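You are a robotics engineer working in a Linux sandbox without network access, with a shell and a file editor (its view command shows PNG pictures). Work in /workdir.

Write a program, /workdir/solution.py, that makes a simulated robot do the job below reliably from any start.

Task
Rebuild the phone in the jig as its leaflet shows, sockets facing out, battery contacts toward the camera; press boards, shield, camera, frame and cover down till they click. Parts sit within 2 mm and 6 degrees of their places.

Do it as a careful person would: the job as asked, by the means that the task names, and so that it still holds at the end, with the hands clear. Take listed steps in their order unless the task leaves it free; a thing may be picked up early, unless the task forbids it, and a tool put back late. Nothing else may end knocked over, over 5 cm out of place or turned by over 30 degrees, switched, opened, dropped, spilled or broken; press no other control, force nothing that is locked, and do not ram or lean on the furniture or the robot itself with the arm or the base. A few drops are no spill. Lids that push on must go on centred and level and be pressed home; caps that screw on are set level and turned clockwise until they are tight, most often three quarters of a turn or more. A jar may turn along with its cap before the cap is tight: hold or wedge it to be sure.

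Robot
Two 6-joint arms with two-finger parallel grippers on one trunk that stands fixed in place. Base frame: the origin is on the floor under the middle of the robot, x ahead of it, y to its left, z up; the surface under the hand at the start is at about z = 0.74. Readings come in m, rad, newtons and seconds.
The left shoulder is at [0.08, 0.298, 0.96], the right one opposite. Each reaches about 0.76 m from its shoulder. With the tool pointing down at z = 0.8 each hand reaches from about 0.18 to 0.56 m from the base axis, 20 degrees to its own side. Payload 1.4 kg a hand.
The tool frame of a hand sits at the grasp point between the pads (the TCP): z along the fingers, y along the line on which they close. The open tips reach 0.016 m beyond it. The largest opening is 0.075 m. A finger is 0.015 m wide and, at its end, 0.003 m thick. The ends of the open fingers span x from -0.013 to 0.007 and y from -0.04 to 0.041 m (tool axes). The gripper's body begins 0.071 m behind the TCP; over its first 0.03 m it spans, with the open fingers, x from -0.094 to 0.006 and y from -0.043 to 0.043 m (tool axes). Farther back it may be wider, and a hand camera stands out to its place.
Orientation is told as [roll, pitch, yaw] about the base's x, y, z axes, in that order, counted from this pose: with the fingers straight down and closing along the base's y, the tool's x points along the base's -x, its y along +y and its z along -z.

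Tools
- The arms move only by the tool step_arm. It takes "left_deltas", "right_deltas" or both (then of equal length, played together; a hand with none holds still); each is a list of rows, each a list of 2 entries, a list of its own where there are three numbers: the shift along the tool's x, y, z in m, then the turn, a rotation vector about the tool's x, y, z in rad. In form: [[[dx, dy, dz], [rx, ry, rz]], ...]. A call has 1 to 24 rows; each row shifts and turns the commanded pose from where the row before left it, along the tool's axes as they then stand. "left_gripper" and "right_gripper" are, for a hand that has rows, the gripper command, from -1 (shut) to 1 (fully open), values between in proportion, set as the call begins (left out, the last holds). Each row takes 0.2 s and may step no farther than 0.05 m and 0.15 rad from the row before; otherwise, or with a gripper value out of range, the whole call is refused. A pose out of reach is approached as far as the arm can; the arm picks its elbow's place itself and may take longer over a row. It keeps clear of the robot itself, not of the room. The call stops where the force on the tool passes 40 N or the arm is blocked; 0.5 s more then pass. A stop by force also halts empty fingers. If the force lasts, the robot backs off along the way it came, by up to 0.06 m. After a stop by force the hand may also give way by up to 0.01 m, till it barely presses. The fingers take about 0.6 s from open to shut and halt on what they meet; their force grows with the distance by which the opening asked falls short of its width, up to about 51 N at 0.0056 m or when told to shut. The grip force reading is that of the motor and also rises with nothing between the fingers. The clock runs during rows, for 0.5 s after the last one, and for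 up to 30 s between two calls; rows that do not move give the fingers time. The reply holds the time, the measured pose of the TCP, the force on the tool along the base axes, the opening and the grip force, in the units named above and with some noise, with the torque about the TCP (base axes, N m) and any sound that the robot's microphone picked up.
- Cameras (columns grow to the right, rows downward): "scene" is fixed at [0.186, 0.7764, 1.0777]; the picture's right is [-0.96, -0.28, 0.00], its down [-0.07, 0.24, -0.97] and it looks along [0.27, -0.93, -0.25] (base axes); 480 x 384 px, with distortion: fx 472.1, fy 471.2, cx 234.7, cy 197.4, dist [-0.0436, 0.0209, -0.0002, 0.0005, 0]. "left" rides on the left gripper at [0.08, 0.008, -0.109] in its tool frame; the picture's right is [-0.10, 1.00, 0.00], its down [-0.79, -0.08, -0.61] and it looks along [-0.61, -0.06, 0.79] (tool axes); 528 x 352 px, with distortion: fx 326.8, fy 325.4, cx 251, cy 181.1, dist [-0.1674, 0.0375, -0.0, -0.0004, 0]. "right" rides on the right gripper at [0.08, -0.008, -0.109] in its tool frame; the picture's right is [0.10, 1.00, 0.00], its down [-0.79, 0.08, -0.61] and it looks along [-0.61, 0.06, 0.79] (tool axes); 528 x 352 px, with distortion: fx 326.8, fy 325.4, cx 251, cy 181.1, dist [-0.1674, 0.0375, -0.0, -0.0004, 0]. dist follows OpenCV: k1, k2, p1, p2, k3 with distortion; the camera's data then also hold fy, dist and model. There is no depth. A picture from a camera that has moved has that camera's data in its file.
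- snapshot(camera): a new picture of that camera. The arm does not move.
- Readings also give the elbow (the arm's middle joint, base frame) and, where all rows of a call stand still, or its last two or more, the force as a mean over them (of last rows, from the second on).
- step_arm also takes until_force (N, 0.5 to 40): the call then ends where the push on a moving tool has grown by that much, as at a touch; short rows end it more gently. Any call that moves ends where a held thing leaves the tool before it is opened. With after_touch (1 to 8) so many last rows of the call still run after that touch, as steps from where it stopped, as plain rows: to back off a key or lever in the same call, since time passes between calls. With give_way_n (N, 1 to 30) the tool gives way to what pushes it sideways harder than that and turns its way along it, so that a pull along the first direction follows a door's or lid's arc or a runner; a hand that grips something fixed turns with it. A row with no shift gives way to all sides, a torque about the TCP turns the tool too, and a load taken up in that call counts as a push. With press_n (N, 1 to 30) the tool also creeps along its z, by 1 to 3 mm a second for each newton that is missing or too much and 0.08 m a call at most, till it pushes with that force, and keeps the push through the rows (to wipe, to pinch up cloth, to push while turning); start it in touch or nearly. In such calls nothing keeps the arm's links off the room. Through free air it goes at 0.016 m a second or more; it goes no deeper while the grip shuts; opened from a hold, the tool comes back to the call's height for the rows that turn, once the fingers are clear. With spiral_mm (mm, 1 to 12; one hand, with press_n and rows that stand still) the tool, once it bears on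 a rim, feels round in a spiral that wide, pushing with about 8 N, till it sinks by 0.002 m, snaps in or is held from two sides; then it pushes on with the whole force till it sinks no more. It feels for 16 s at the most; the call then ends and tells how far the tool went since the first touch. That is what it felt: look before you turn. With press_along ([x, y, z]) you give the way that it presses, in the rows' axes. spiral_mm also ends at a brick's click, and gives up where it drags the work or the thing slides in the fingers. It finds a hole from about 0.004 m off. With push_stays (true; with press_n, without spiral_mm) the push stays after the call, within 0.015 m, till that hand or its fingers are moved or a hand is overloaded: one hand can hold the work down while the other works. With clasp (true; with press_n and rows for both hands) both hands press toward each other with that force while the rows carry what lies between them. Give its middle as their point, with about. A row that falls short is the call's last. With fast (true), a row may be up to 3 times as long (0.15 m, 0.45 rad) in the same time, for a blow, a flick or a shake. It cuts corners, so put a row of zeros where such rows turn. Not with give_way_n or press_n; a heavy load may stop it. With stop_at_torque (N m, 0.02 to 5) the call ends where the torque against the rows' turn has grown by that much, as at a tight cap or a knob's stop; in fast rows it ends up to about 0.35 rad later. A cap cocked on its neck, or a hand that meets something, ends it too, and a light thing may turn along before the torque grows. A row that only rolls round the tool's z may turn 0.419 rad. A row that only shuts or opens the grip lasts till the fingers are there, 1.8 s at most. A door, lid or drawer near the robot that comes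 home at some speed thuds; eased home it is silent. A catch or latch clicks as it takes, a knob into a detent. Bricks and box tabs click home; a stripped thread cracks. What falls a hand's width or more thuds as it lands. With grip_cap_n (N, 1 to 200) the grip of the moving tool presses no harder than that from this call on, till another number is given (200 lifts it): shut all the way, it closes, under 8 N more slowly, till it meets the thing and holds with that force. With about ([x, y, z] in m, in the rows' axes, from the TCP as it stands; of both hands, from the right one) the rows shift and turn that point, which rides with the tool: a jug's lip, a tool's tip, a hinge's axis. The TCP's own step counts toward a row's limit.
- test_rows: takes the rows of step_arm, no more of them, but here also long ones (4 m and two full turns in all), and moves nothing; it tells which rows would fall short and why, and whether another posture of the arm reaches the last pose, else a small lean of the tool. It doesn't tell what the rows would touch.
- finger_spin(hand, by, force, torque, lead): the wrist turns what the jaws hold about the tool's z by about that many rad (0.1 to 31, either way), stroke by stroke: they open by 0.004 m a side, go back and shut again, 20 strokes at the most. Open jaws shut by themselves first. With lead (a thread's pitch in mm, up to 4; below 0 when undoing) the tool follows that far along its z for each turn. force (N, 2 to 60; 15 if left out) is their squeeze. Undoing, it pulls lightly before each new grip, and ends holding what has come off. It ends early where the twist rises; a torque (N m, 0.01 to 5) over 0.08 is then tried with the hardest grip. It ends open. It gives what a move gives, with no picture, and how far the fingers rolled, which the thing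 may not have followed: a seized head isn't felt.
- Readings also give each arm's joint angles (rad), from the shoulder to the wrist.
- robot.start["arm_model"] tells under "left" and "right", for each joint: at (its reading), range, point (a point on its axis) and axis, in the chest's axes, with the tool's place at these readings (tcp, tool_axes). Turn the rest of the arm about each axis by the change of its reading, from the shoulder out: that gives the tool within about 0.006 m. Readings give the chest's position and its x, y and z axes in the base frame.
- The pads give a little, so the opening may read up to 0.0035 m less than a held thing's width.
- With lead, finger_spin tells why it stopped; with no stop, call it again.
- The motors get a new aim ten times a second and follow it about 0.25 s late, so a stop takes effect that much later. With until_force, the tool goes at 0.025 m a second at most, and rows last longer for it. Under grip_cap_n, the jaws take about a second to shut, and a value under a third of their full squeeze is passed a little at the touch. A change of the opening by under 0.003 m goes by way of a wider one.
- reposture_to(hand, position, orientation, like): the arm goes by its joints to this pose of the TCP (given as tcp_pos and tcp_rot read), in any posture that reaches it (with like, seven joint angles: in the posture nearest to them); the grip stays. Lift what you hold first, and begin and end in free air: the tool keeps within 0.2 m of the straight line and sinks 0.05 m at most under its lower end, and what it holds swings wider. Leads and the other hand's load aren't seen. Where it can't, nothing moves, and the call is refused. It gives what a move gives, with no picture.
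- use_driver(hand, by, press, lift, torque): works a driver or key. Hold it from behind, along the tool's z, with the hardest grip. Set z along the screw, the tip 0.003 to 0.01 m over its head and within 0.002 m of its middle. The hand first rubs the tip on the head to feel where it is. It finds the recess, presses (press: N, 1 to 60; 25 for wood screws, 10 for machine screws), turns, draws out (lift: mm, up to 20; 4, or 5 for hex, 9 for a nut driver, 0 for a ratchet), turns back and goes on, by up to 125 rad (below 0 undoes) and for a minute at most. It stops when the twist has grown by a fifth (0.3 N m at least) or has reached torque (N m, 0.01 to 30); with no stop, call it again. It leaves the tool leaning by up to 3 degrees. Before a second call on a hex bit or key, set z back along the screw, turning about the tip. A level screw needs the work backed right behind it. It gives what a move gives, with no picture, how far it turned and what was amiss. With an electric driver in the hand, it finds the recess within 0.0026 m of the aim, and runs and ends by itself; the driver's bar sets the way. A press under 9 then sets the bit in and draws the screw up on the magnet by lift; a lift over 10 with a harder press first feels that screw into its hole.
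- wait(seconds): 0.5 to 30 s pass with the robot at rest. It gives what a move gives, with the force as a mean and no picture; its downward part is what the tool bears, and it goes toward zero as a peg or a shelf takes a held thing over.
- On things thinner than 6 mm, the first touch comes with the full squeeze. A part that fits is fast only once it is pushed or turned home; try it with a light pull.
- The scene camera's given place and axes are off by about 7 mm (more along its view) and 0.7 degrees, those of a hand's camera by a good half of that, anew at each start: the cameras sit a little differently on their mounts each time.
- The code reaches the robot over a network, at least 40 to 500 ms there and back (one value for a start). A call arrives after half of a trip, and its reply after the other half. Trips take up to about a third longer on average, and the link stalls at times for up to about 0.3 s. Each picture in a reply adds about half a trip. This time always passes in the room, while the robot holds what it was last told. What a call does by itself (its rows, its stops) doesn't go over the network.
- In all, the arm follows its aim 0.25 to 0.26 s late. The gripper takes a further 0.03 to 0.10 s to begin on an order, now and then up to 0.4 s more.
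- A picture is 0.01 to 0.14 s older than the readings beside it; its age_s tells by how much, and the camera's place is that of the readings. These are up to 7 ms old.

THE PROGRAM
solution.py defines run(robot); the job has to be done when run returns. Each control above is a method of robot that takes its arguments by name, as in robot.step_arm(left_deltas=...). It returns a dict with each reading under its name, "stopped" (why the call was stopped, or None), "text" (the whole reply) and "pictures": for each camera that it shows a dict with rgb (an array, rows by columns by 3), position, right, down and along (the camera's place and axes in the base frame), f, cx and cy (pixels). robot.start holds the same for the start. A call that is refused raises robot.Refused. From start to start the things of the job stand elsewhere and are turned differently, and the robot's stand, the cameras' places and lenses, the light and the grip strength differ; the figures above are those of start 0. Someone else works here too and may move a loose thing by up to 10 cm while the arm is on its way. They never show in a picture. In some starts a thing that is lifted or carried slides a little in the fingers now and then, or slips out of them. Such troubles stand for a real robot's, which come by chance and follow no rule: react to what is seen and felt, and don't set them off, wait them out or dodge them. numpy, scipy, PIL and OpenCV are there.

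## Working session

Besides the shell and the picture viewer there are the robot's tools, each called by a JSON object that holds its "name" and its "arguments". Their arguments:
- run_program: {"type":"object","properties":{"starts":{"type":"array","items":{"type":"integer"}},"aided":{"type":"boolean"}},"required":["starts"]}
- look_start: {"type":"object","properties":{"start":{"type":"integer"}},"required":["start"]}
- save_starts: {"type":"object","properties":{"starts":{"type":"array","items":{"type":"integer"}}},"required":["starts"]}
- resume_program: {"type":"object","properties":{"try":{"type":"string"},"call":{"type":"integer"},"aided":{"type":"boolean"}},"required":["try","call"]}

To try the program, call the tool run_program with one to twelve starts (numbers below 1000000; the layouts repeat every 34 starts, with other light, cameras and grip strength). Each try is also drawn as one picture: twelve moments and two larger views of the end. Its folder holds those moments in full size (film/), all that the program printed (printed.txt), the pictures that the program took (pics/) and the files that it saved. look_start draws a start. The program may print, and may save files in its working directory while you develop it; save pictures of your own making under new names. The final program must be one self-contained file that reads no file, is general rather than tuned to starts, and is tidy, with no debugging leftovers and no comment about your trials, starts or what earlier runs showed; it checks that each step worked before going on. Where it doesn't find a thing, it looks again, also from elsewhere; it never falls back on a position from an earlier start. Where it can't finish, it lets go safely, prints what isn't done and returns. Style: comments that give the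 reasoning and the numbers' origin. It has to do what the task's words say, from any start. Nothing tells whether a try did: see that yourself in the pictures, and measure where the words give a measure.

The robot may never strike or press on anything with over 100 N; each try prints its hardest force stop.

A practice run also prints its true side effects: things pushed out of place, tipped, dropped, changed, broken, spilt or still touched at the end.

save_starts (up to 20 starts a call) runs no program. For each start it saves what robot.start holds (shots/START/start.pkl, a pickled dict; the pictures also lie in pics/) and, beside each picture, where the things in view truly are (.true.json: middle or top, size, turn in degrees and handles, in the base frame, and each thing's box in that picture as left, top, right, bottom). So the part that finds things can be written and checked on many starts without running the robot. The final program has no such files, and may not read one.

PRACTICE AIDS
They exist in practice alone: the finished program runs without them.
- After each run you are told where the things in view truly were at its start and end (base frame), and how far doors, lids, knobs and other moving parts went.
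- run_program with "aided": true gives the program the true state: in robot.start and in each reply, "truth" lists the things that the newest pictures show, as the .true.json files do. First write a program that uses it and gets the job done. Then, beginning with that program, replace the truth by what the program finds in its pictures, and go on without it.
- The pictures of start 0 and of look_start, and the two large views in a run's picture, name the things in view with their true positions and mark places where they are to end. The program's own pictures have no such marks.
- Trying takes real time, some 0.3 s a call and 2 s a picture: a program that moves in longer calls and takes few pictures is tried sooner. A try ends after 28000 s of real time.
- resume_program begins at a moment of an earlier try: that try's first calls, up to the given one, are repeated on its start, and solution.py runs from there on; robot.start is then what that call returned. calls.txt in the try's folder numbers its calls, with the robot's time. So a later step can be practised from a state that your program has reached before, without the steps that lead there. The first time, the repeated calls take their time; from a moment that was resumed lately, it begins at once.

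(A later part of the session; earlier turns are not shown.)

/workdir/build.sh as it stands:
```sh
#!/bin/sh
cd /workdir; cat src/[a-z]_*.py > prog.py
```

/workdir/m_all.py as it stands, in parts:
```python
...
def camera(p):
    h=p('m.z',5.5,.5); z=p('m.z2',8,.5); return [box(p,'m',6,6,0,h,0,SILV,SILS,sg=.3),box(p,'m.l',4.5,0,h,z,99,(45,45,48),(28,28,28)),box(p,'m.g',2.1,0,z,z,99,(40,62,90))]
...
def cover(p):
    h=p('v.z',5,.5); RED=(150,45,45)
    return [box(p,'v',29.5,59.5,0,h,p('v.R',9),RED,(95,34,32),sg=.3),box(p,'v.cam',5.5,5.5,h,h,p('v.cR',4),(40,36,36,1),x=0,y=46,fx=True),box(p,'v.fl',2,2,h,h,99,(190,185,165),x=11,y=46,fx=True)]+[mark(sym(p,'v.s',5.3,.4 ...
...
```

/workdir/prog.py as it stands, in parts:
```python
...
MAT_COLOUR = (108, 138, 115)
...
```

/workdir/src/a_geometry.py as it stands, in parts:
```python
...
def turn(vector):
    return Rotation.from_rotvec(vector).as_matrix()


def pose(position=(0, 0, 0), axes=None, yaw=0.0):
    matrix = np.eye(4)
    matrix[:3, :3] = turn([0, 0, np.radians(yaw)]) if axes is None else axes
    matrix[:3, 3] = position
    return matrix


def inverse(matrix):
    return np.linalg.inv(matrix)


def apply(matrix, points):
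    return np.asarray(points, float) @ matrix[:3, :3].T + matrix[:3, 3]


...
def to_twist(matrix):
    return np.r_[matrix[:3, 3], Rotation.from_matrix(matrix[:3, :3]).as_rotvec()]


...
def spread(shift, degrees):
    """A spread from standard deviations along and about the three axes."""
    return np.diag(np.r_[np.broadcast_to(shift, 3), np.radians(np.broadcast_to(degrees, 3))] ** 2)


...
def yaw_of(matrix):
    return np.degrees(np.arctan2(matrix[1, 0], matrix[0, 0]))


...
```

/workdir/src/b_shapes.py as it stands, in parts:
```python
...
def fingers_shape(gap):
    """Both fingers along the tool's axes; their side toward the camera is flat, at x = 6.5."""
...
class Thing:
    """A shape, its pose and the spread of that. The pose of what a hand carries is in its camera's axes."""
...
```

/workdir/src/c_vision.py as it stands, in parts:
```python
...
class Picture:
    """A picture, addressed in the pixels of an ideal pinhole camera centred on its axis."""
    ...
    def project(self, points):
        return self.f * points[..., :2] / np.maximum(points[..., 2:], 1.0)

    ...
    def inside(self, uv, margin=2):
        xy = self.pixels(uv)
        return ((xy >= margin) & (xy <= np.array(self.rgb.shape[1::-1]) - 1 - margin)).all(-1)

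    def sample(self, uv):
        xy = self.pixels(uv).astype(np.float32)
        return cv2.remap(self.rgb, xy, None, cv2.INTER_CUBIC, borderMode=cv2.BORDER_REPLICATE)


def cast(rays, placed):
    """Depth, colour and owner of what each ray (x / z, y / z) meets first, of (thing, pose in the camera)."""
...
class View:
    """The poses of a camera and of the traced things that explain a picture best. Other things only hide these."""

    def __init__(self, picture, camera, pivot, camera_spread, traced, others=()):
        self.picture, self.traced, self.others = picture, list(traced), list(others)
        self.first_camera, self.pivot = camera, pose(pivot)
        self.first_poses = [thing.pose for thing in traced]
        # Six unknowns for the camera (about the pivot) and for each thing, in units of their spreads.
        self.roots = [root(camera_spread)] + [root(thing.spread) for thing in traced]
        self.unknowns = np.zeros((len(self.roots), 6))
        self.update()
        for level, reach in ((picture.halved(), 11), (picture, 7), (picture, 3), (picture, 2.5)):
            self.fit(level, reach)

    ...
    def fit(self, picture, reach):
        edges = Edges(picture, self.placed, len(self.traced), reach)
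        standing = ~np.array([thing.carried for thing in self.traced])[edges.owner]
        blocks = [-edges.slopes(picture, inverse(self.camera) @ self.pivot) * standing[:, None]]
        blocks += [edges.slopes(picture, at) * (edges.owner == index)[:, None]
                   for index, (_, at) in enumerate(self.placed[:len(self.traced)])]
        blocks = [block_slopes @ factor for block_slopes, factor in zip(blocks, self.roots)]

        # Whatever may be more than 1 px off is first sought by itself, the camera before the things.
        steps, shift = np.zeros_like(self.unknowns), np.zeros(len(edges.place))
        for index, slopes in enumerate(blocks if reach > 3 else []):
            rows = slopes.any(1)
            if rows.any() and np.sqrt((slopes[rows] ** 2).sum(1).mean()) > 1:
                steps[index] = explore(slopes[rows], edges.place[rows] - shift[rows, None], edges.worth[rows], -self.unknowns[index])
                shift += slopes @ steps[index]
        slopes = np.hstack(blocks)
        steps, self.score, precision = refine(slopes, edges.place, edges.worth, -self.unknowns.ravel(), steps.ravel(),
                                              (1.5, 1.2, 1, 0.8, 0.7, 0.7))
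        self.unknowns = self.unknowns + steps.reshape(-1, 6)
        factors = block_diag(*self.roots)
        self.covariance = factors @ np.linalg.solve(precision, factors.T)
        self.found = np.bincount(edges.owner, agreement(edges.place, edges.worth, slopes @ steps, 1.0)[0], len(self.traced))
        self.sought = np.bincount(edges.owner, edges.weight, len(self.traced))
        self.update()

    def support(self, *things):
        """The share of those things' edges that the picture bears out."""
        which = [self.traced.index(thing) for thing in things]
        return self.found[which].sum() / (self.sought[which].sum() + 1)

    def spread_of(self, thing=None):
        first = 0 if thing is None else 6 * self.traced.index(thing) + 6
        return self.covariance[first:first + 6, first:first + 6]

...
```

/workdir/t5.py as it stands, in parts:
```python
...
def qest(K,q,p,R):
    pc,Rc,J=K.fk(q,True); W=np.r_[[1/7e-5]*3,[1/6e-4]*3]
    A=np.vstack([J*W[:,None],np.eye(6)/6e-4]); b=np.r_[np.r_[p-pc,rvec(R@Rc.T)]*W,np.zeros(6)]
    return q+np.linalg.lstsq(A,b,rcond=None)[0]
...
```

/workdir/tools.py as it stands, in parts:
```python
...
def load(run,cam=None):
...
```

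```bash
cd /workdir; ls runs/008_start0 runs/009_start0 runs/010_start0; cat runs/008_start0/solution.py; cat runs/009_start0/solution.py; cat t5.py; python3 -c "
import pickle,numpy as np
st=pickle.load(open('shots/0/start.pkl','rb'))
m=st['arm_model']['left']
for k in m: print(k,np.round(m[k],3).tolist())
print(st['text'][:3000])
print(st.keys())
"
```

```text
runs/008_start0:
calls.txt
film
film.png
fr.pkl
log.pkl
pics
printed.txt
solution.py

runs/009_start0:
calls.txt
film
film.png
pics
printed.txt
solution.py

runs/010_start0:
calls.txt
film
film.png
fr.pkl
pics
printed.txt
solution.py
import sys; sys.path.insert(0,'/workdir')
from dev import *
def run(robot):
    robot=Log(robot)
    L=Arm(robot,'left');Rr=Arm(robot,'right')
    Rr.goq([0.2,-0.45,0.95],ori(0,0))
    L.goq([0.56,0.05,0.83],ori(0,0.6))
    q0,_=L.k.ik(L.cp,L.cR,L.q); D=[]
    def cmd(q,n=1):
        t=time.time()
        r=L.path([(lambda a:(a[0],ortho(a[1])))(L.k.fk(q))]*n)
        D.append((q.copy(),L.q.copy(),L.p.copy(),L.R.copy(),r['left_force'],r['t']))
    cmd(q0)
    for j in range(6):
        q=q0.copy()
        for d in [0.03]+[-0.003]*14+[0.003]*14+[-0.03]:
            q[j]+=d; cmd(q)
    for i in range(5): 
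        r=robot.wait(seconds=2); L.upd(r); print(L.p)
    pickle.dump(D,open('fr.pkl','wb'))
    robot.save()
import sys; sys.path.insert(0,'/workdir')
from dev import *
from t5 import qest
def run(robot):
    L=Arm(robot,'left');Rr=Arm(robot,'right')
    Rr.goq([0.2,-0.45,0.95],ori(0,0))
    p0=np.array([0.54,0.05,0.83]); R0=ori(0,0.6)
    L.goq(p0,R0)
    q0,_=L.k.ik(L.cp,L.cR,L.q)
    def show(tag): print(f'{tag:10s}',(L.p-p0)*1000,(qest(L.k,L.q,L.p,L.R)-q0)*1000,np.array(L.r['left_force']),L.r['t'])
    def cq(qs): L.path([(lambda a:(a[0],ortho(a[1])))(L.k.fk(q))for q in qs])
    for i in range(6): L.path([(p0,R0)]); show('zero')
    for i in range(2): L.path([(p0,R0)]*10); show('zero10')
    for i in range(2): L.upd(robot.wait(seconds=1)); show('wait')
    for i in range(6): L.path([(p0+[1e-4*(i%2),0,0],R0)]); show('tiny')
    for i in range(5):
        L.path([(p0+[0,0,z],R0) for z in [0.015,0.03,0.03,0.03]+list(np.linspace(0.025,0,10))]); show('down')
    for i in range(5):
        L.path([(p0+[0,0,z],R0) for z in [0.015,0.03,0.03,0.03]+list(np.linspace(0.025,0.005,8))+list(np.linspace(0.005,0,12))]); show('slowdown')
    A=np.array([8,35,10,12,12,12])*1e-3
    for i in range(5):
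        cq([q0+A*(-1)**k*(1-k/23) for k in range(24)]); show('dither1')
    for i in range(5):
        cq([q0+A*(-1)**(k//2)*(1-(k//2)/11) for k in range(24)]); show('dither2')
    for i in range(4):
        cq([q0+2*A*(-1)**k*(1-k/23) for k in range(24)]); show('dither3')
from dev import *
import sys
np.set_printoptions(linewidth=200,suppress=True,formatter={'float':lambda x:f'{x:6.1f}'})
def qest(K,q,p,R):
    pc,Rc,J=K.fk(q,True); W=np.r_[[1/7e-5]*3,[1/6e-4]*3]
    A=np.vstack([J*W[:,None],np.eye(6)/6e-4]); b=np.r_[np.r_[p-pc,rvec(R@Rc.T)]*W,np.zeros(6)]
    return q+np.linalg.lstsq(A,b,rcond=None)[0]
if __name__=='__main__':
  s=0
  D=pickle.load(open(f'runs/008_start{s}/fr.pkl','rb')); it=pickle.load(open(f'runs/008_start{s}/log.pkl','rb')); K=Kin(it[0][2],'left')
  C0=D[0][0]
  for i,(qc,q,p,R,f,t) in enumerate(D[:122]):
    Q=qest(K,q,p,R); pc,Rc=K.fk(qc)
    if i%2==1 or i>90: print(f'{i:3d}',f'{(qc-C0).sum()*1000:5.0f}',(Q-C0)*1000,(p-pc)*1000,np.array(f))
at [0.082, -0.025, 0.0, 1.716, 1.445, 1.56, 0.079]
range [[-2.583, 3.019], [-1.536, 2.059], [0.0, 0.0], [0.035, 3.054], [-1.536, 1.536], [0.035, 3.107], [-2.059, 2.059]]
point [[0.06, 0.3, -0.041], [0.08, 0.298, 0.0], [0.08, 0.298, 0.0], [0.073, 0.299, 0.264], [0.323, 0.278, 0.294], [0.363, 0.275, 0.22], [0.324, 0.278, 0.185]]
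axis [[0.0, 0.0, -1.0], [0.082, 0.997, 0.0], [0.0, 0.0, 0.0], [0.082, 0.997, 0.0], [0.082, 0.997, 0.0], [0.997, -0.082, 0.006], [-0.005, 0.012, 1.0]]Traceback (most recent call last):
  File "<string>", line 5, in <module>
    for k in m: print(k,np.round(m[k],3).tolist())
                        ~~~~~~~~^^^^^^^^
    return _wrapfunc(a, 'round', decimals=decimals, out=out)
    return _wrapit(obj, method, *args, **kwds)
    result = getattr(arr, method)(*args, **kwds)
numpy._core._exceptions._UFuncOutputCastingError: Cannot cast ufunc 'multiply' output from dtype('float64') to dtype('bool') with casting rule 'same_kind'
```

```bash
cd /workdir; python3 -c "
import pickle,numpy as np
st=pickle.load(open('shots/0/start.pkl','rb'))
m=st['arm_model']['left']
print({k:m[k] for k in m if k not in('at','range','point','axis')})
print(st.keys())
"
cat > u2.py <<'EOF'
from t5 import *
for s in (0,5):
  D=pickle.load(open(f'runs/008_start{s}/fr.pkl','rb')); it=pickle.load(open(f'runs/008_start{s}/log.pkl','rb')); K=Kin(it[0][2],'left')
  Q=np.array([qest(K,d[1],d[2],d[3]) for d in D]); F=np.array([d[4] for d in D])
  dQ=np.diff(Q,axis=0)*1000
  for j in range(6):
    seg=dQ[30*j:30*j+30]
    print('j',j,' '.join(f'{x:.1f}' for x in seg[:,j]))
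    oth=np.delete(seg[1:29],j,1); print('   others sum',oth.sum(0),'max',np.abs(oth).max(0))
  print(F[30:60,2].round(1).tolist())
EOF
python3 u2.py
```

```text
{'slides': [False, False, False, False, False, False, False], 'tcp': [0.2801, 0.2766, 0.0537], 'tool_axes': [[-1.0, 0.0032, -0.0047], [0.0032, 0.9999, -0.0115], [0.0047, -0.0115, -0.9999]]}
dict_keys(['stopped', 'text', 't', 'left_tcp_pos', 'left_tcp_rot', 'left_force', 'left_moment', 'left_finger_gap', 'left_finger_force', 'left_joint angles', 'left_elbow', 'right_tcp_pos', 'right_tcp_rot', 'right_force', 'right_moment', 'right_finger_gap', 'right_finger_force', 'right_joint angles', 'right_elbow', 'chest position', 'chest axes', 'pictures', 'arm_model'])
j 0 30.2 -1.1 -3.4 1.1 -1.9 -3.1 -0.0 -3.6 -2.4 -4.6 -1.4 -4.9 -4.1 -3.4 -0.8 1.2 1.3 0.2 1.4 3.5 4.0 1.6 0.7 4.1 3.9 4.6 1.0 3.5 2.0 -19.9
   others sum [   3.6   -4.6    1.3    6.6    3.8] max [   1.9    5.5   13.3    4.0    3.7]
j 1 24.5 4.6 -1.0 0.1 0.5 -1.5 1.0 -1.0 0.1 0.1 -0.8 -0.9 -0.5 -1.2 -0.7 -0.0 0.1 -0.3 0.1 0.4 -0.5 0.1 0.5 -0.0 0.8 -0.1 -0.0 0.3 -0.2 -2.5
   others sum [  -2.6    2.1   -3.7    0.1   -0.5] max [   1.4    7.2   11.5    1.4    1.9]
j 2 31.9 -0.6 -3.4 -7.5 -3.6 -5.2 -1.7 -2.2 -6.4 -3.3 -0.4 -1.7 -2.3 -0.4 -2.0 1.6 0.0 0.2 9.4 -1.0 -1.1 2.8 4.6 2.6 2.9 -0.2 14.2 -1.0 2.7 -22.4
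   others sum [  -2.2   -1.7    3.3   -1.1    1.0] max [   3.1    1.3   15.5    2.0    0.9]
j 3 23.4 -0.7 0.0 -0.2 -1.1 -3.2 -2.1 -4.7 -0.1 -5.3 -1.7 -1.9 -4.0 -3.8 -2.8 0.3 -6.7 7.4 0.5 -0.3 8.6 -0.0 0.4 7.2 0.0 5.0 -0.3 2.6 3.7 -7.0
   others sum [  -1.4   -0.5   -0.1    0.1   -1.3] max [   3.1    1.0    7.7    1.4    1.6]
j 4 22.6 -1.0 0.2 0.1 -0.3 -1.8 -0.0 1.1 -8.7 -1.4 0.7 -0.2 -15.1 -0.0 1.7 -1.4 0.0 0.1 1.8 0.3 3.8 -0.2 7.3 -0.3 0.0 0.0 7.1 0.0 6.3 -15.4
   others sum [  -0.7   -0.2    0.2   -3.1    0.1] max [   2.6    1.1    0.7    6.8    1.2]
j 5 22.8 0.1 0.1 -1.4 -2.1 0.0 -0.0 -1.9 0.0 -0.0 -8.4 -0.1 -0.0 -10.4 0.1 0.2 -0.4 1.3 -0.7 0.1 -0.1 6.7 0.0 3.5 -0.1 4.1 3.2 -0.0 3.1 -12.6
   others sum [  -0.8   -0.9   -3.1    4.5   -2.8] max [   1.3    1.0    1.2    4.4    1.2]
[1.6, 0.2, 1.0, 0.7, -0.4, 1.0, -1.1, -0.1, -0.7, -0.7, -1.0, -0.3, -0.7, -1.4, -1.3, -1.2, -1.1, -0.9, -0.7, -0.7, 0.4, 0.2, -1.2, 1.2, 0.3, 0.5, 0.1, 0.5, 0.8, 1.2]
j 0 31.5 -1.7 -2.2 -1.1 -1.3 -5.0 -0.5 -3.3 -2.9 -2.9 -2.0 -4.0 -4.4 -3.8 -0.7 0.8 -0.2 3.0 1.0 2.4 3.4 1.4 2.2 3.5 3.2 3.1 4.4 2.0 2.5 -17.4
   others sum [   3.6   -5.6    1.4    3.2   -1.0] max [   1.6    1.8    1.6    2.4    1.4]
j 1 21.3 2.4 -0.4 -0.2 0.4 -0.6 0.0 -1.1 0.7 0.2 -0.3 -0.8 0.4 -2.1 -0.3 0.1 -0.0 -0.4 1.0 -0.8 0.4 0.4 -0.1 0.1 -0.1 0.7 -0.0 -0.2 1.9 -3.2
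   others sum [  -1.7    3.5    3.2   -2.2    0.9] max [   1.9    6.9    8.2    2.4    1.5]
j 2 24.7 -0.8 -1.4 -2.9 -1.9 0.0 -2.1 -1.3 -14.8 2.1 -0.2 -1.9 1.6 -5.4 -0.2 0.7 2.3 -1.2 2.0 1.8 -1.3 1.8 1.6 2.3 -0.2 3.1 8.8 5.0 1.2 -24.9
   others sum [  -2.0   -2.4    9.6   -1.7    1.4] max [   2.0    1.8   10.8    2.5    1.1]
j 3 7.0 3.2 3.4 3.6 -1.1 -2.3 0.0 -0.1 0.2 -21.8 0.4 0.5 -3.1 0.5 -0.4 0.1 -4.4 0.5 0.2 13.4 0.2 -1.3 -0.0 11.1 -0.6 -0.6 -0.1 9.4 -0.3 -9.1
   others sum [  -3.0   -3.7    3.1   -0.2   -0.5] max [   1.1    1.6    6.0    0.9    1.3]
j 4 26.2 -0.2 -1.5 1.5 -0.0 -4.3 -0.9 -0.8 -0.7 -0.3 -11.3 -0.4 -0.0 -6.9 1.3 -0.0 -1.1 -0.8 2.3 0.4 -0.3 2.8 5.7 -1.4 -0.7 9.0 -0.1 -0.3 12.5 -17.7
   others sum [   0.7   -0.7   -5.0   -1.9    0.9] max [   2.9    1.7    2.2    4.0    2.0]
j 5 16.7 -0.1 -0.1 0.1 -0.1 -2.5 0.1 0.0 0.0 -1.0 -8.9 0.0 0.0 -7.1 -0.0 0.0 0.0 1.3 0.0 -0.0 -0.1 4.8 0.0 2.5 -0.5 6.3 -0.3 0.1 12.3 -19.1
   others sum [   0.8   -2.4    2.4   -8.5   -6.8] max [   2.4    1.9    3.1   12.9    4.2]
[0.0, 2.0, 0.5, -1.2, -0.2, 0.3, -0.8, -0.4, -0.2, -0.1, -0.3, -0.2, 0.9, -0.8, -0.6, -2.8, -1.4, -1.3, -0.5, -1.5, -0.3, 0.6, 0.0, 0.1, 0.3, -0.1, -0.2, 0.8, 0.5, 1.4]
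```

```bash
cd /workdir; python3 - <<'EOF'
import re
s=open('src/a_geometry.py').read()
s=s.replace('''    return Rotation.from_rotvec(vector).as_matrix()''','''    return cv2.Rodrigues(np.array(vector, float))[0]''')
open('src/a_geometry.py','w').write(s)
s=open('src/c_vision.py').read()
s=s.replace('''    def __init__(self, picture, camera, pivot, camera_spread, traced, others=()):''','''    def __init__(self, picture, camera, pivot, camera_spread, traced, others=(), guess=None):''')
s=s.replace('''        self.unknowns = np.zeros((len(self.roots), 6))
''','''        self.unknowns = np.zeros((len(self.roots), 6)) if guess is None else guess
''')
s+='''def best_view(picture, camera, pivot, camera_spread, traced, others=(), good=0.6, restarts=6):
    """Edges are sought within 22 px only, so where the first fit is poor it is begun anew elsewhere."""
    best = View(picture, camera, pivot, camera_spread, traced, others)
    random = np.random.default_rng(0)
    for _ in range(restarts):
        if best.support(*traced) > good:
            break
        guess = 1.3 * random.standard_normal(best.unknowns.shape)
        best = max(best, View(picture, camera, pivot, camera_spread, traced, others, guess), key=lambda view: view.merit)
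    return best


class Plan:
    """A picture redrawn as if from above, for a level plane; in it a thing of unknown place and turn can be sought."""

    def __init__(self, picture, camera, hiding, limits, height, cell):
        self.camera, self.height, self.cell = camera, height, cell
        self.corner = np.array([limits[0], limits[2]], float)
        x, y = np.meshgrid(np.arange(limits[0], limits[1], cell), np.arange(limits[2], limits[3], cell))
        points = apply(inverse(camera), np.stack([x, y, np.full(x.shape, height)], -1))
        uv = picture.project(points)
        self.seen = picture.inside(uv) & (points[..., 2] > 30) & (cast(uv / picture.f, hiding)[2] < 0)
        self.seen = cv2.erode(self.seen.astype(np.uint8), np.ones((3, 3))) > 0
        self.rgb = cv2.GaussianBlur(picture.sample(uv), (0, 0), 0.7)
        self.rgb[~self.seen] = np.median(self.rgb[self.seen], axis=0) if self.seen.any() else 0

    def paint(self, solids, at, slant, radius, ground):
        """The solids as this plan would show them round its middle cell, lowest first; and what they cover."""
        size = 2 * radius + 1
        canvas = np.tile(np.float32([*ground, 0]), (2 * size, 2 * size, 1))
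        for corners, solid in sorted(((apply(at @ offset, solid.corners), solid) for offset, solid in solids),
                                     key=lambda pair: pair[0][:, 2].max()):
            flat = (corners[:, :2] + (corners[:, 2:] - self.height) * slant) / self.cell + radius + 0.25
            flat = np.round(16 * flat).astype(np.int32)
            cv2.fillConvexPoly(canvas, cv2.convexHull(flat), (*solid.side[:3], 1), shift=3)
            cv2.fillConvexPoly(canvas, flat[len(flat) // 2:], (*solid.top[:3], 1), shift=3)
        canvas = cv2.GaussianBlur(cv2.resize(canvas, (size, size), interpolation=cv2.INTER_AREA), (0, 0), 0.7)
        return canvas[..., :3], canvas[..., 3]

    def matches(self, solids, foot, yaws, tile, ground=MAT_COLOUR, count=4):
        """The likeliest poses of (offset, solid) pairs that stand at that height, with their correlation."""
        reach = max(np.linalg.norm(apply(offset, solid.corners)[:, :2], axis=1).max() for offset, solid in solids)
        radius, side = int(reach / self.cell) + 3, int(tile / self.cell)
        padded = cv2.copyMakeBorder(self.rgb, *[radius] * 4, cv2.BORDER_REPLICATE)
        found = []
        # A thing is seen at a slant that changes across the plan, so it is painted anew for each tile.
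        for row, column in itertools.product(range(0, self.seen.shape[0], side), range(0, self.seen.shape[1], side)):
            seen = self.seen[row:row + side, column:column + side]
            if seen.mean() < 0.05:
                continue
            area = padded[row:row + len(seen) + 2 * radius, column:column + seen.shape[1] + 2 * radius]
            middle = self.corner + self.cell * (np.array([column, row]) + side / 2)
            slant = (middle - self.camera[:2, 3]) / (self.camera[2, 3] - self.height)
            for yaw in yaws:
                template = self.paint(solids, pose([0, 0, foot], yaw=yaw), slant, radius, ground)[0]
                likeness = cv2.matchTemplate(area, np.ascontiguousarray(template), cv2.TM_CCOEFF_NORMED)
                _, score, _, cell = cv2.minMaxLoc(likeness)
                found.append((score, pose([*(self.corner + self.cell * (np.array(cell) + [column, row])), foot], yaw=yaw)))
        kept = []
        for score, at in sorted(found, key=lambda pair: -pair[0]):
            if len(kept) < count and all(np.linalg.norm(to_twist(inverse(other) @ at) * [1, 1, 1, 0, 0, reach]) > 0.4 * reach
                                         for _, other in kept):
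                kept.append((score, at))
        return kept


'''
s=s.replace('''        self.sought = np.bincount(edges.owner, edges.weight, len(self.traced))
''','''        self.sought = np.bincount(edges.owner, edges.weight, len(self.traced))
        # A third of the edges finds a peak by chance, so a fit gains nothing by bringing more of them into view.
        self.merit = self.found.sum() - 0.3 * self.sought.sum() - 0.5 * np.sum(self.unknowns ** 2)
''')
s=s.replace("steps, self.score, precision","steps, _, precision")
open('src/c_vision.py','w').write(s)
EOF
./build.sh
cat > u3.py <<'EOF'
from u1 import *
import json,glob
R0=np.diag([-1.,1,-1])
def toolpose(r,h): return pose(1000*np.array(r[h+'_tcp_pos']),Rotation.from_euler('xyz',r[h+'_tcp_rot']).as_matrix()@R0)
WP={'ear':(-56,-14,14),'buzzer':(40,-14,14),'speaker':(22,-60,14),'logic':(-46,39.5,14),'shield':(34,56,12),'camera':(-8,-14,14),'port':(-42,-60,14)}
SITES={'white':[('white',np.eye(4))]+[(n,pose(p)) for n,p in WP.items()],'grey':[('grey',np.eye(4)),('frame',pose((-46,27,11))),('cover',pose((46,25,12))),('battery',pose((0,-76,14),yaw=90))],'jig':[('jig',pose([0,0,24])),('chassis',pose([0,0,24]))]}
TN={'white':'white parts board','grey':'grey parts board','jig':'stripped grey chassis'}
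if __name__=='__main__':
 OUT=[]
 for k in range(0,34,1):
  st=pickle.load(open(f'shots/{k}/start.pkl','rb'))
  for h in('left','right'):
    P=Picture(st['pictures'][h]); T=toolpose(st,h); F=Thing('f',fingers_shape(75)); F.carried=True; F.pose=F0=inverse(P.pose)@T@pose([0,0,-2]); F.spread=spread(4,.5)
    t0=time.time(); v=best_view(P,P.pose,T[:3,3],spread(0,0),[F],good=.7); d=to_twist(inverse(F0)@v.poses[0]); OUT.append(d)
    print(k,h,'%.1fs q %.2f'%(time.time()-t0,v.support(F)),(d*[1,1,1,57,57,57]).round(1),(np.sqrt(np.diag(v.spread_of(F)))*[1,1,1,57,57,57]).round(2))
 print(np.mean(OUT,0),np.std(OUT,0))
EOF
OMP_NUM_THREADS=1 python3 u3.py
```

```text
0 left 0.1s q 0.78 [-5.  -3.8  4.6  0.4  0.3 -0.2] [0.09 0.09 0.16 0.11 0.13 0.17]
0 right 0.1s q 0.86 [ 6.4  0.4 -6.8  0.2 -0.2  0.3] [0.07 0.09 0.12 0.11 0.1  0.16]
1 left 0.1s q 0.74 [ 0.4  3.1  1.9  0.5  0.3 -0.1] [0.08 0.09 0.14 0.12 0.12 0.17]
1 right 0.1s q 0.72 [ 2.8  3.9 -7.3  0.3 -0.2  0.3] [0.08 0.11 0.15 0.11 0.12 0.19]
2 left 0.5s q 0.57 [-0.6 -0.7 -2.  -0.2 -0.2  0.5] [0.1  0.1  0.2  0.13 0.13 0.19]
2 right 0.1s q 0.75 [ 2.2 -5.2 -5.4  0.1 -0.3  0.4] [0.08 0.09 0.13 0.11 0.12 0.16]
3 left 0.4s q 0.67 [-2.3  1.7  4.  -0.3 -0.2  0.1] [0.09 0.1  0.18 0.13 0.13 0.19]
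3 right 0.1s q 0.82 [-3.2  0.   0.1 -0.  -0.   0.1] [0.08 0.09 0.15 0.11 0.12 0.16]
4 left 0.5s q 0.67 [-2.1  0.7  3.  -0.2 -0.3  0.3] [0.09 0.1  0.17 0.13 0.13 0.19]
4 right 0.1s q 0.81 [ 4.6 -0.6 -6.1  0.1 -0.3  0.2] [0.07 0.09 0.13 0.11 0.1  0.16]
5 left 0.1s q 0.78 [ 8.1  1.9 -6.2  0.4 -0.2 -0. ] [0.07 0.09 0.13 0.12 0.1  0.17]
5 right 0.1s q 0.88 [-6.8 -2.2 -0.6  0.5  0.2  0. ] [0.08 0.08 0.14 0.09 0.12 0.15]
6 left 0.1s q 0.83 [-0.4  2.1 -3.   0.1  0.   0.2] [0.07 0.08 0.13 0.1  0.11 0.15]
6 right 0.1s q 0.76 [-5.7 -1.   7.   0.5 -0.2  0.3] [0.09 0.1  0.17 0.12 0.13 0.2 ]
7 left 0.1s q 0.80 [ 0.3  1.5  3.6  0.4 -0.1 -0.2] [0.08 0.1  0.16 0.12 0.11 0.18]
7 right 0.6s q 0.65 [ 1.   0.9  0.8  0.7  0.  -0.2] [0.09 0.12 0.18 0.12 0.13 0.21]
8 left 0.1s q 0.82 [-3.4  1.2  5.3 -0.2  0.2  0.4] [0.09 0.09 0.16 0.11 0.13 0.17]
8 right 0.1s q 0.80 [-0.   3.7 -1.1  0.   0.3  0.4] [0.08 0.08 0.15 0.1  0.11 0.16]
9 left 0.1s q 0.79 [ 1.9  0.8 -4.2 -0.2  0.1  0.1] [0.08 0.08 0.13 0.1  0.12 0.16]
9 right 0.1s q 0.80 [-0.1  2.6 -2.6  0.2  0.   0.1] [0.08 0.08 0.14 0.11 0.11 0.16]
10 left 0.1s q 0.80 [ 4.7  2.3 -9.3  0.   0.4  0.1] [0.07 0.08 0.12 0.1  0.1  0.15]
10 right 0.1s q 0.87 [-6.2  0.  -5.4  0.1 -0.3 -0.2] [0.08 0.08 0.13 0.09 0.12 0.14]
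11 left 0.1s q 0.72 [ 1.9  1.6  1.6 -0.2  0.1  0.7] [0.08 0.09 0.15 0.12 0.12 0.17]
11 right 0.1s q 0.76 [ 2.6 -0.4 -2.2  0.3 -0.1  0.2] [0.08 0.09 0.15 0.11 0.11 0.17]
12 left 0.1s q 0.81 [-0.8 -1.2  4.4 -0.   0.4  0.3] [0.08 0.09 0.15 0.11 0.12 0.17]
12 right 0.1s q 0.76 [-0.2 -1.  -2.1  0.4 -0.5 -0. ] [0.08 0.09 0.14 0.11 0.12 0.16]
13 left 0.7s q 0.64 [ 0.1  4.7 -2.3 -0.3  0.2 -0.3] [0.08 0.09 0.16 0.12 0.12 0.18]
13 right 0.1s q 0.73 [-1.   1.2  2.9  0.4  0.   0. ] [0.09 0.1  0.16 0.12 0.13 0.19]
14 left 0.1s q 0.75 [ 0.5 -5.4  4.9  0.   0.1  0.2] [0.09 0.09 0.17 0.12 0.12 0.18]
14 right 0.1s q 0.82 [ 5.1  0.  -0.3  0.3  0.3 -0. ] [0.07 0.09 0.14 0.12 0.11 0.17]
15 left 0.1s q 0.82 [-0.9 -0.9 -3.9  0.1 -0.2  0. ] [0.07 0.08 0.13 0.1  0.11 0.15]
15 right 0.1s q 0.82 [ 1.4  3.2 -1.6 -0.2 -0.1  0.1] [0.08 0.09 0.14 0.11 0.11 0.17]
16 left 0.1s q 0.71 [ 1.4  0.9 -3.2  0.3 -0.2 -0.2] [0.08 0.09 0.15 0.11 0.11 0.17]
16 right 0.1s q 0.82 [-6.5  1.7  5.4  0.1 -0.2  0.2] [0.09 0.09 0.16 0.11 0.13 0.17]
17 left 0.1s q 0.80 [-4.5  4.1  1.2  0.4 -0.  -0.1] [0.08 0.09 0.15 0.1  0.12 0.16]
17 right 0.1s q 0.80 [  6.5   0.  -12.    0.2  -0.3  -0. ] [0.07 0.09 0.12 0.1  0.11 0.15]
18 left 0.1s q 0.79 [ 5.1 -1.6 -2.1  0.2 -0.1  0.3] [0.07 0.1  0.14 0.12 0.11 0.17]
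18 right 0.1s q 0.71 [ 0.2  2.4 -2.1  0.4 -0.   0.5] [0.1  0.1  0.18 0.11 0.12 0.17]
19 left 0.1s q 0.72 [-3.2 -1.1  7.8 -0.1  0.3 -0.3] [0.09 0.1  0.18 0.13 0.13 0.19]
19 right 0.1s q 0.88 [-0.3 -2.6 -3.2  0.3 -0.1 -0. ] [0.07 0.08 0.13 0.1  0.11 0.15]
20 left 0.1s q 0.74 [-2.6 -2.  -0.1  0.3  0.  -0.1] [0.08 0.09 0.15 0.11 0.12 0.17]
20 right 0.1s q 0.79 [-3.3 -0.7 -0.7  0.4  0.1  0.1] [0.09 0.09 0.15 0.1  0.13 0.16]
21 left 0.1s q 0.70 [-1.  -2.4 -0.8  0.2 -0.1  0.5] [0.08 0.09 0.16 0.11 0.12 0.17]
21 right 0.1s q 0.79 [-11.4  -4.3   5.6   0.6  -0.2   0.5] [0.1  0.09 0.17 0.11 0.14 0.17]
22 left 0.6s q 0.65 [ 6.6  0.2 -5.9  0.1 -0.2  0.5] [0.07 0.1  0.14 0.12 0.11 0.18]
22 right 0.1s q 0.73 [-0.1  3.3 -4.2  0.1 -0.1  0. ] [0.09 0.1  0.14 0.1  0.13 0.17]
23 left 0.1s q 0.76 [-5.8 -1.7  4.8  0.2 -0.   0. ] [0.09 0.09 0.16 0.11 0.13 0.17]
23 right 0.1s q 0.84 [-1.2 -3.   3.8  0.5  0.2 -0.2] [0.08 0.09 0.15 0.11 0.12 0.17]
24 left 0.1s q 0.76 [ 3.   3.7 -1.   0.3  0.1  0. ] [0.08 0.1  0.14 0.11 0.11 0.17]
24 right 0.1s q 0.75 [ 3.2 -2.2 -2.4  0.5  0.2  0.1] [0.08 0.1  0.15 0.12 0.12 0.18]
25 left 0.1s q 0.78 [-4.7  1.   4.6 -0.5 -0.5  0.3] [0.08 0.09 0.16 0.11 0.13 0.17]
25 right 0.1s q 0.81 [-2.3  1.5  1.5  0.3  0.1  0.3] [0.08 0.09 0.15 0.11 0.12 0.16]
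26 left 0.7s q 0.67 [ 0.6  0.9  5.9  0.2 -0.   0.1] [0.08 0.1  0.17 0.14 0.12 0.2 ]
26 right 0.1s q 0.79 [-1.7  1.7  1.   0.4  0.  -0.1] [0.08 0.09 0.15 0.11 0.12 0.17]
27 left 0.5s q 0.65 [-2.5 -1.8  1.4  0.3 -0.2  0. ] [0.09 0.09 0.18 0.12 0.12 0.19]
27 right 0.1s q 0.76 [ 2.   2.1 -0.9  0.1 -0.  -0.2] [0.08 0.09 0.14 0.12 0.11 0.17]
28 left 0.6s q 0.67 [-2.2  4.1  4.6 -0.   0.2 -0.2] [0.09 0.1  0.17 0.13 0.14 0.19]
28 right 0.6s q 0.69 [ 2.4 -0.9 -0.5  0.5  0.4 -0.1] [0.09 0.1  0.15 0.13 0.14 0.18]
29 left 0.1s q 0.73 [-0.3  5.7  1.8  0.4  0.1 -0.4] [0.08 0.1  0.16 0.12 0.12 0.18]
29 right 0.1s q 0.81 [-3.5 -3.5  9.5  0.1  0.1  0.1] [0.09 0.1  0.17 0.13 0.13 0.19]
30 left 0.1s q 0.73 [-0.5 -0.9  1.9 -0.3 -0.  -0. ] [0.08 0.09 0.16 0.12 0.12 0.17]
30 right 0.1s q 0.82 [ 3.8  0.3 -6.3 -0.2 -0.2  0.4] [0.07 0.09 0.13 0.1  0.11 0.16]
31 left 0.1s q 0.74 [ 0.1 -2.5  2.4  0.2  0.4  0.2] [0.08 0.09 0.15 0.12 0.12 0.17]
31 right 0.1s q 0.77 [-3.2 -2.2  4.6  0.5  0.2  0.2] [0.09 0.1  0.16 0.11 0.12 0.18]
32 left 0.1s q 0.71 [ 0.9  0.4 -4.9  0.3 -0.4  0.2] [0.08 0.09 0.16 0.12 0.11 0.18]
32 right 0.1s q 0.80 [-0.9  0.7 -1.7  0.1  0.  -0.1] [0.08 0.09 0.15 0.1  0.12 0.16]
33 left 0.1s q 0.72 [-1.  -5.5  7.   0.3 -0.5 -0.2] [0.09 0.1  0.17 0.14 0.14 0.19]
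33 right 0.1s q 0.76 [-3.2 -0.8  1.7  0.4  0.1  0.1] [0.09 0.09 0.15 0.11 0.14 0.17]
[-3.64888226e-01  1.43036433e-01 -5.39775282e-02  3.19203051e-03
 -3.32847209e-04  1.66769134e-03] [3.56349451e+00 2.45309800e+00 4.38099976e+00 4.38185802e-03
 3.84059760e-03 4.07564516e-03]
```

```bash
cd /workdir; cat > u4.py <<'EOF'
from u3 import *
for k in range(int(sys.argv[1]),int(sys.argv[2])):
  st=pickle.load(open(f'shots/{k}/start.pkl','rb'))
  for h in('left','right'):
    TR={t['name']:t for t in json.load(open(f'shots/{k}/pics/000_{h}.true.json'))['things']}
    P=Picture(st['pictures'][h]); T=toolpose(st,h); F=Thing('f',fingers_shape(75)); F.carried=True; F.pose=F0=inverse(P.pose)@T@pose([0,0,-2]); F.spread=spread(4,.5)
    F.pose=best_view(P,P.pose,T[:3,3],spread(0,0),[F]).poses[0]
    pl=Plan(P,P.pose,[(F,F.pose)],(300,800,-450,450),752,3.5)
    for n,mem in SITES.items():
        if TN[n] not in TR: continue
        t=TR[TN[n]]; c=np.array(t['centre'])*1000
        sol=[(o,s) for m,o in mem for s in TH[m].solids]
        t0=time.time(); M=pl.matches(sol,740,range(0,360,10),175); dt=time.time()-t0
        out=''
        for sc,at in M:
            tr=[]
            for m,o in mem: TH[m].pose=at@o; TH[m].spread=spread(0,0); tr.append(TH[m])
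            piv=at[:3,3]; ray=piv-P.pose[:3,3]; sp=spread(4,(2.5,2.5,4)); sp[:3,:3]+=np.outer(ray,ray)*.04**2
            v=View(P,P.pose,piv,sp,tr,[F])
            out+=f' | {sc:.2f} d{np.linalg.norm(at[:2,3]-c[:2]):4.0f} y{(yaw_of(at)-t["yaw"]+180)%360-180:4.0f} q{v.support(*tr):.2f} m{v.merit:4.0f}'
        print(k,h[0],n.ljust(5),'%.1fs'%dt,out,flush=True)
EOF
OMP_NUM_THREADS=1 python3 u4.py 0 7
```

```text
0 l white 2.5s  | 0.90 d  23 y   1 q0.83 m 200 | 0.52 d  26 y -89 q0.45 m  50 | 0.52 d  20 y  91 q0.43 m  46 | 0.52 d  15 y 141 q0.08 m -86
0 l grey  2.7s  | 0.71 d  25 y   0 q0.76 m 168 | 0.45 d  53 y  30 q0.17 m -46 | 0.43 d  43 y -30 q0.17 m -43 | 0.41 d 290 y   0 q0.15 m -32
0 l jig   2.1s  | 0.44 d 103 y-110 q0.19 m -45 | 0.41 d 239 y 160 q0.00 m-106 | 0.40 d 305 y-160 q0.09 m -48 | 0.39 d  83 y  90 q0.14 m -66
0 r white 1.9s  | 0.39 d 529 y  21 q0.32 m  -0 | 0.36 d 573 y -99 q0.09 m -50 | 0.34 d 553 y  91 q0.07 m -36 | 0.34 d 524 y  51 q0.07 m -23
0 r grey  2.0s  | 0.44 d   6 y   0 q0.67 m 117 | 0.42 d 186 y  70 q0.11 m -45 | 0.42 d  93 y-100 q0.18 m -46 | 0.41 d  92 y 140 q0.05 m-138
0 r jig   1.5s  | 0.76 d   8 y   0 q0.69 m 113 | 0.64 d  12 y  30 q0.16 m -49 | 0.55 d  15 y -30 q0.13 m -47 | 0.53 d  12 y-170 q0.50 m  56
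1 l white 2.2s  | 0.79 d  12 y   4 q0.69 m 198 | 0.54 d  10 y  94 q0.42 m  59 | 0.51 d  27 y-116 q0.07 m -87 | 0.48 d  10 y -86 q0.42 m  56
1 l grey  2.4s  | 0.59 d  21 y   9 q0.73 m 161 | 0.41 d 619 y-111 q0.08 m -52 | 0.41 d 620 y  69 q0.06 m-122 | 0.39 d  64 y -41 q0.11 m -52
1 l jig   1.9s  | 0.53 d  20 y -60 q0.18 m -35 | 0.51 d  27 y -90 q0.21 m -31 | 0.44 d  10 y -30 q0.12 m -55 | 0.44 d  35 y-120 q0.13 m -57
1 r white 2.4s  | 0.75 d  24 y  -6 q0.56 m 107 | 0.51 d  15 y -76 q0.13 m -50 | 0.50 d   9 y-126 q0.09 m -76 | 0.46 d   5 y -26 q0.08 m -94
1 r grey  3.2s  | 0.53 d  13 y -11 q0.80 m 201 | 0.52 d 584 y  89 q0.12 m -39 | 0.52 d 598 y -71 q0.18 m -28 | 0.49 d 573 y -91 q0.20 m -26
1 r jig   2.5s  | 0.74 d  11 y   0 q0.79 m 192 | 0.59 d  15 y -30 q0.36 m  10 | 0.52 d   9 y  30 q0.12 m -62 | 0.48 d  24 y-180 q0.24 m -26
2 l white 2.3s  | 0.74 d   6 y   0 q0.77 m 180 | 0.53 d  18 y  80 q0.42 m  37 | 0.53 d  17 y-100 q0.44 m  42 | 0.51 d  38 y 130 q0.08 m -87
2 l grey  2.8s  | 0.41 d 420 y  22 q0.02 m -31 | 0.40 d 382 y-168 q0.04 m -31 | 0.39 d 537 y-138 q0.07 m -64 | 0.37 d 402 y  -8 q0.03 m -28
2 l jig   1.9s  | 0.54 d 364 y-180 q0.10 m -47 | 0.53 d 361 y   0 q0.12 m -42 | 0.49 d  25 y   0 q0.74 m 105 | 0.44 d 410 y -40 q0.02 m -52
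2 r white 2.8s  | 0.58 d  10 y   0 q0.59 m  67 | 0.51 d  15 y -90 q0.50 m  38 | 0.50 d   4 y -60 q0.11 m -48 | 0.47 d  34 y-120 q0.08 m -41
2 r grey  3.1s  | 0.64 d  13 y  -8 q0.72 m 202 | 0.56 d 122 y 172 q0.13 m -84 | 0.47 d 118 y 142 q0.05 m-118 | 0.46 d 616 y -78 q0.15 m -40
2 r jig   2.2s  | 0.72 d  17 y   0 q0.75 m 153 | 0.58 d  15 y  30 q0.12 m -61 | 0.51 d  16 y -30 q0.14 m -61 | 0.49 d  17 y-170 q0.20 m -34
3 l white 2.3s  | 0.58 d  16 y   2 q0.77 m 142 | 0.45 d  15 y -88 q0.52 m  58 | 0.41 d  57 y-178 q0.17 m -44 | 0.40 d  49 y 122 q0.10 m -72
3 l grey  2.8s  | 0.42 d 620 y  69 q0.02 m -78 | 0.40 d 372 y -41 q0.21 m -15 | 0.40 d  26 y   9 q0.76 m  77 | 0.39 d 602 y  79 q0.11 m -58
3 l jig   2.1s  | 0.48 d  20 y   0 q0.76 m  95 | 0.48 d 470 y-120 q0.08 m-112 | 0.45 d 277 y-180 q0.01 m-137 | 0.45 d 503 y -80 q0.01 m-197
3 r white 2.8s  | 0.47 d  28 y   2 q0.87 m 146 | 0.39 d  17 y-178 q0.53 m  61 | 0.38 d  36 y  22 q0.11 m -50 | 0.36 d  95 y  62 q0.03 m-108
3 r grey  3.2s  | 0.68 d  27 y  -1 q0.77 m 240 | 0.51 d  40 y -21 q0.13 m -80 | 0.48 d 116 y 159 q0.07 m -87 | 0.47 d  71 y   9 q0.24 m -38
3 r jig   2.5s  | 0.80 d  24 y   0 q0.77 m 155 | 0.60 d  31 y -30 q0.15 m -54 | 0.58 d  20 y 170 q0.57 m  84 | 0.54 d  20 y  30 q0.17 m -46
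4 l white 2.8s  | 0.68 d  29 y  -2 q0.73 m 140 | 0.48 d  35 y -22 q0.13 m -60 | 0.46 d  21 y 178 q0.38 m  18 | 0.40 d  59 y -42 q0.06 m -79
4 l grey  3.1s  | 0.58 d  47 y   2 q0.65 m  95 | 0.50 d  74 y  32 q0.16 m -39 | 0.47 d  72 y -28 q0.15 m -52 | 0.39 d 449 y-178 q0.08 m -61
4 l jig   2.3s  | 0.39 d 362 y -20 q0.08 m -35 | 0.38 d 396 y -40 q0.00 m -57 | 0.38 d 473 y  50 q0.05 m -86 | 0.37 d 381 y 100 q0.17 m -34
4 r white 2.6s  | 0.46 d  30 y  -2 q0.82 m  68 | 0.33 d  94 y-132 q0.07 m -60 | 0.33 d  29 y  88 q0.51 m  32 | 0.32 d 255 y  68 q0.01 m-144
4 r grey  2.9s  | 0.58 d   3 y  -8 q0.71 m 182 | 0.45 d  93 y 132 q0.06 m-102 | 0.42 d  91 y 152 q0.07 m -84 | 0.41 d  30 y -38 q0.12 m -77
4 r jig   2.3s  | 0.69 d  32 y   0 q0.78 m 143 | 0.57 d   8 y-180 q0.36 m   8 | 0.53 d  25 y -30 q0.30 m -12 | 0.52 d  28 y  30 q0.15 m -52
5 l white 2.9s  | 0.83 d  25 y   3 q0.76 m 182 | 0.51 d  56 y 133 q0.06 m -94 | 0.51 d  37 y-137 q0.07 m -85 | 0.51 d  18 y -87 q0.40 m  34
5 l grey  2.8s  | 0.78 d  24 y   0 q0.61 m  94 | 0.56 d  87 y-180 q0.24 m  -9 | 0.48 d   5 y  30 q0.14 m -46 | 0.48 d  26 y -30 q0.12 m -49
5 l jig   2.3s  | 0.50 d 282 y-180 q0.00 m-137 | 0.48 d 415 y-100 q0.28 m -26 | 0.48 d 208 y 140 q0.23 m -32 | 0.45 d 208 y -40 q0.20 m -36
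5 r white 2.1s  | 0.36 d 549 y 103 q0.01 m-158 | 0.36 d 550 y-177 q0.01 m-140 | 0.36 d 563 y-107 q0.02 m-131 | 0.36 d 548 y  -7 q0.02 m-121
5 r grey  2.1s  | 0.44 d  20 y   0 q0.74 m 125 | 0.42 d 104 y 140 q0.05 m-121 | 0.41 d 405 y-120 q0.09 m -64 | 0.39 d 189 y  60 q0.11 m -64
5 r jig   1.8s  | 0.84 d  28 y   0 q0.77 m 156 | 0.68 d  36 y -30 q0.47 m  39 | 0.64 d  25 y  30 q0.15 m -51 | 0.64 d  33 y-180 q0.57 m  86
6 l white 2.2s  | 0.83 d  11 y   3 q0.81 m 203 | 0.49 d  14 y -87 q0.41 m  37 | 0.49 d  24 y -67 q0.13 m -67 | 0.48 d  19 y  83 q0.40 m  35
6 l grey  2.8s  | 0.65 d  20 y  -2 q0.75 m 171 | 0.46 d  31 y  28 q0.17 m -47 | 0.43 d  55 y -42 q0.15 m -51 | 0.40 d 308 y-102 q0.02 m-140
6 l jig   1.9s  | 0.55 d  33 y -70 q0.18 m -38 | 0.49 d 365 y   0 q0.01 m-119 | 0.48 d 360 y-180 q0.01 m-113 | 0.47 d  32 y -40 q0.14 m -41
6 r white 2.9s  | 0.39 d 461 y  63 q0.00 m-135 | 0.39 d  13 y  -7 q0.78 m  70 | 0.39 d  61 y-117 q0.08 m -57 | 0.38 d  13 y 173 q0.72 m  39
6 r grey  3.5s  | 0.50 d 527 y   8 q0.01 m -80 | 0.48 d   7 y  -2 q0.78 m 184 | 0.48 d 594 y-122 q0.20 m -29 | 0.40 d 527 y -22 q0.00 m -81
6 r jig   2.7s  | 0.78 d   5 y   0 q0.80 m 167 | 0.60 d   5 y -30 q0.26 m -27 | 0.52 d 349 y  20 q0.01 m-114 | 0.50 d  15 y -60 q0.11 m -67
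```

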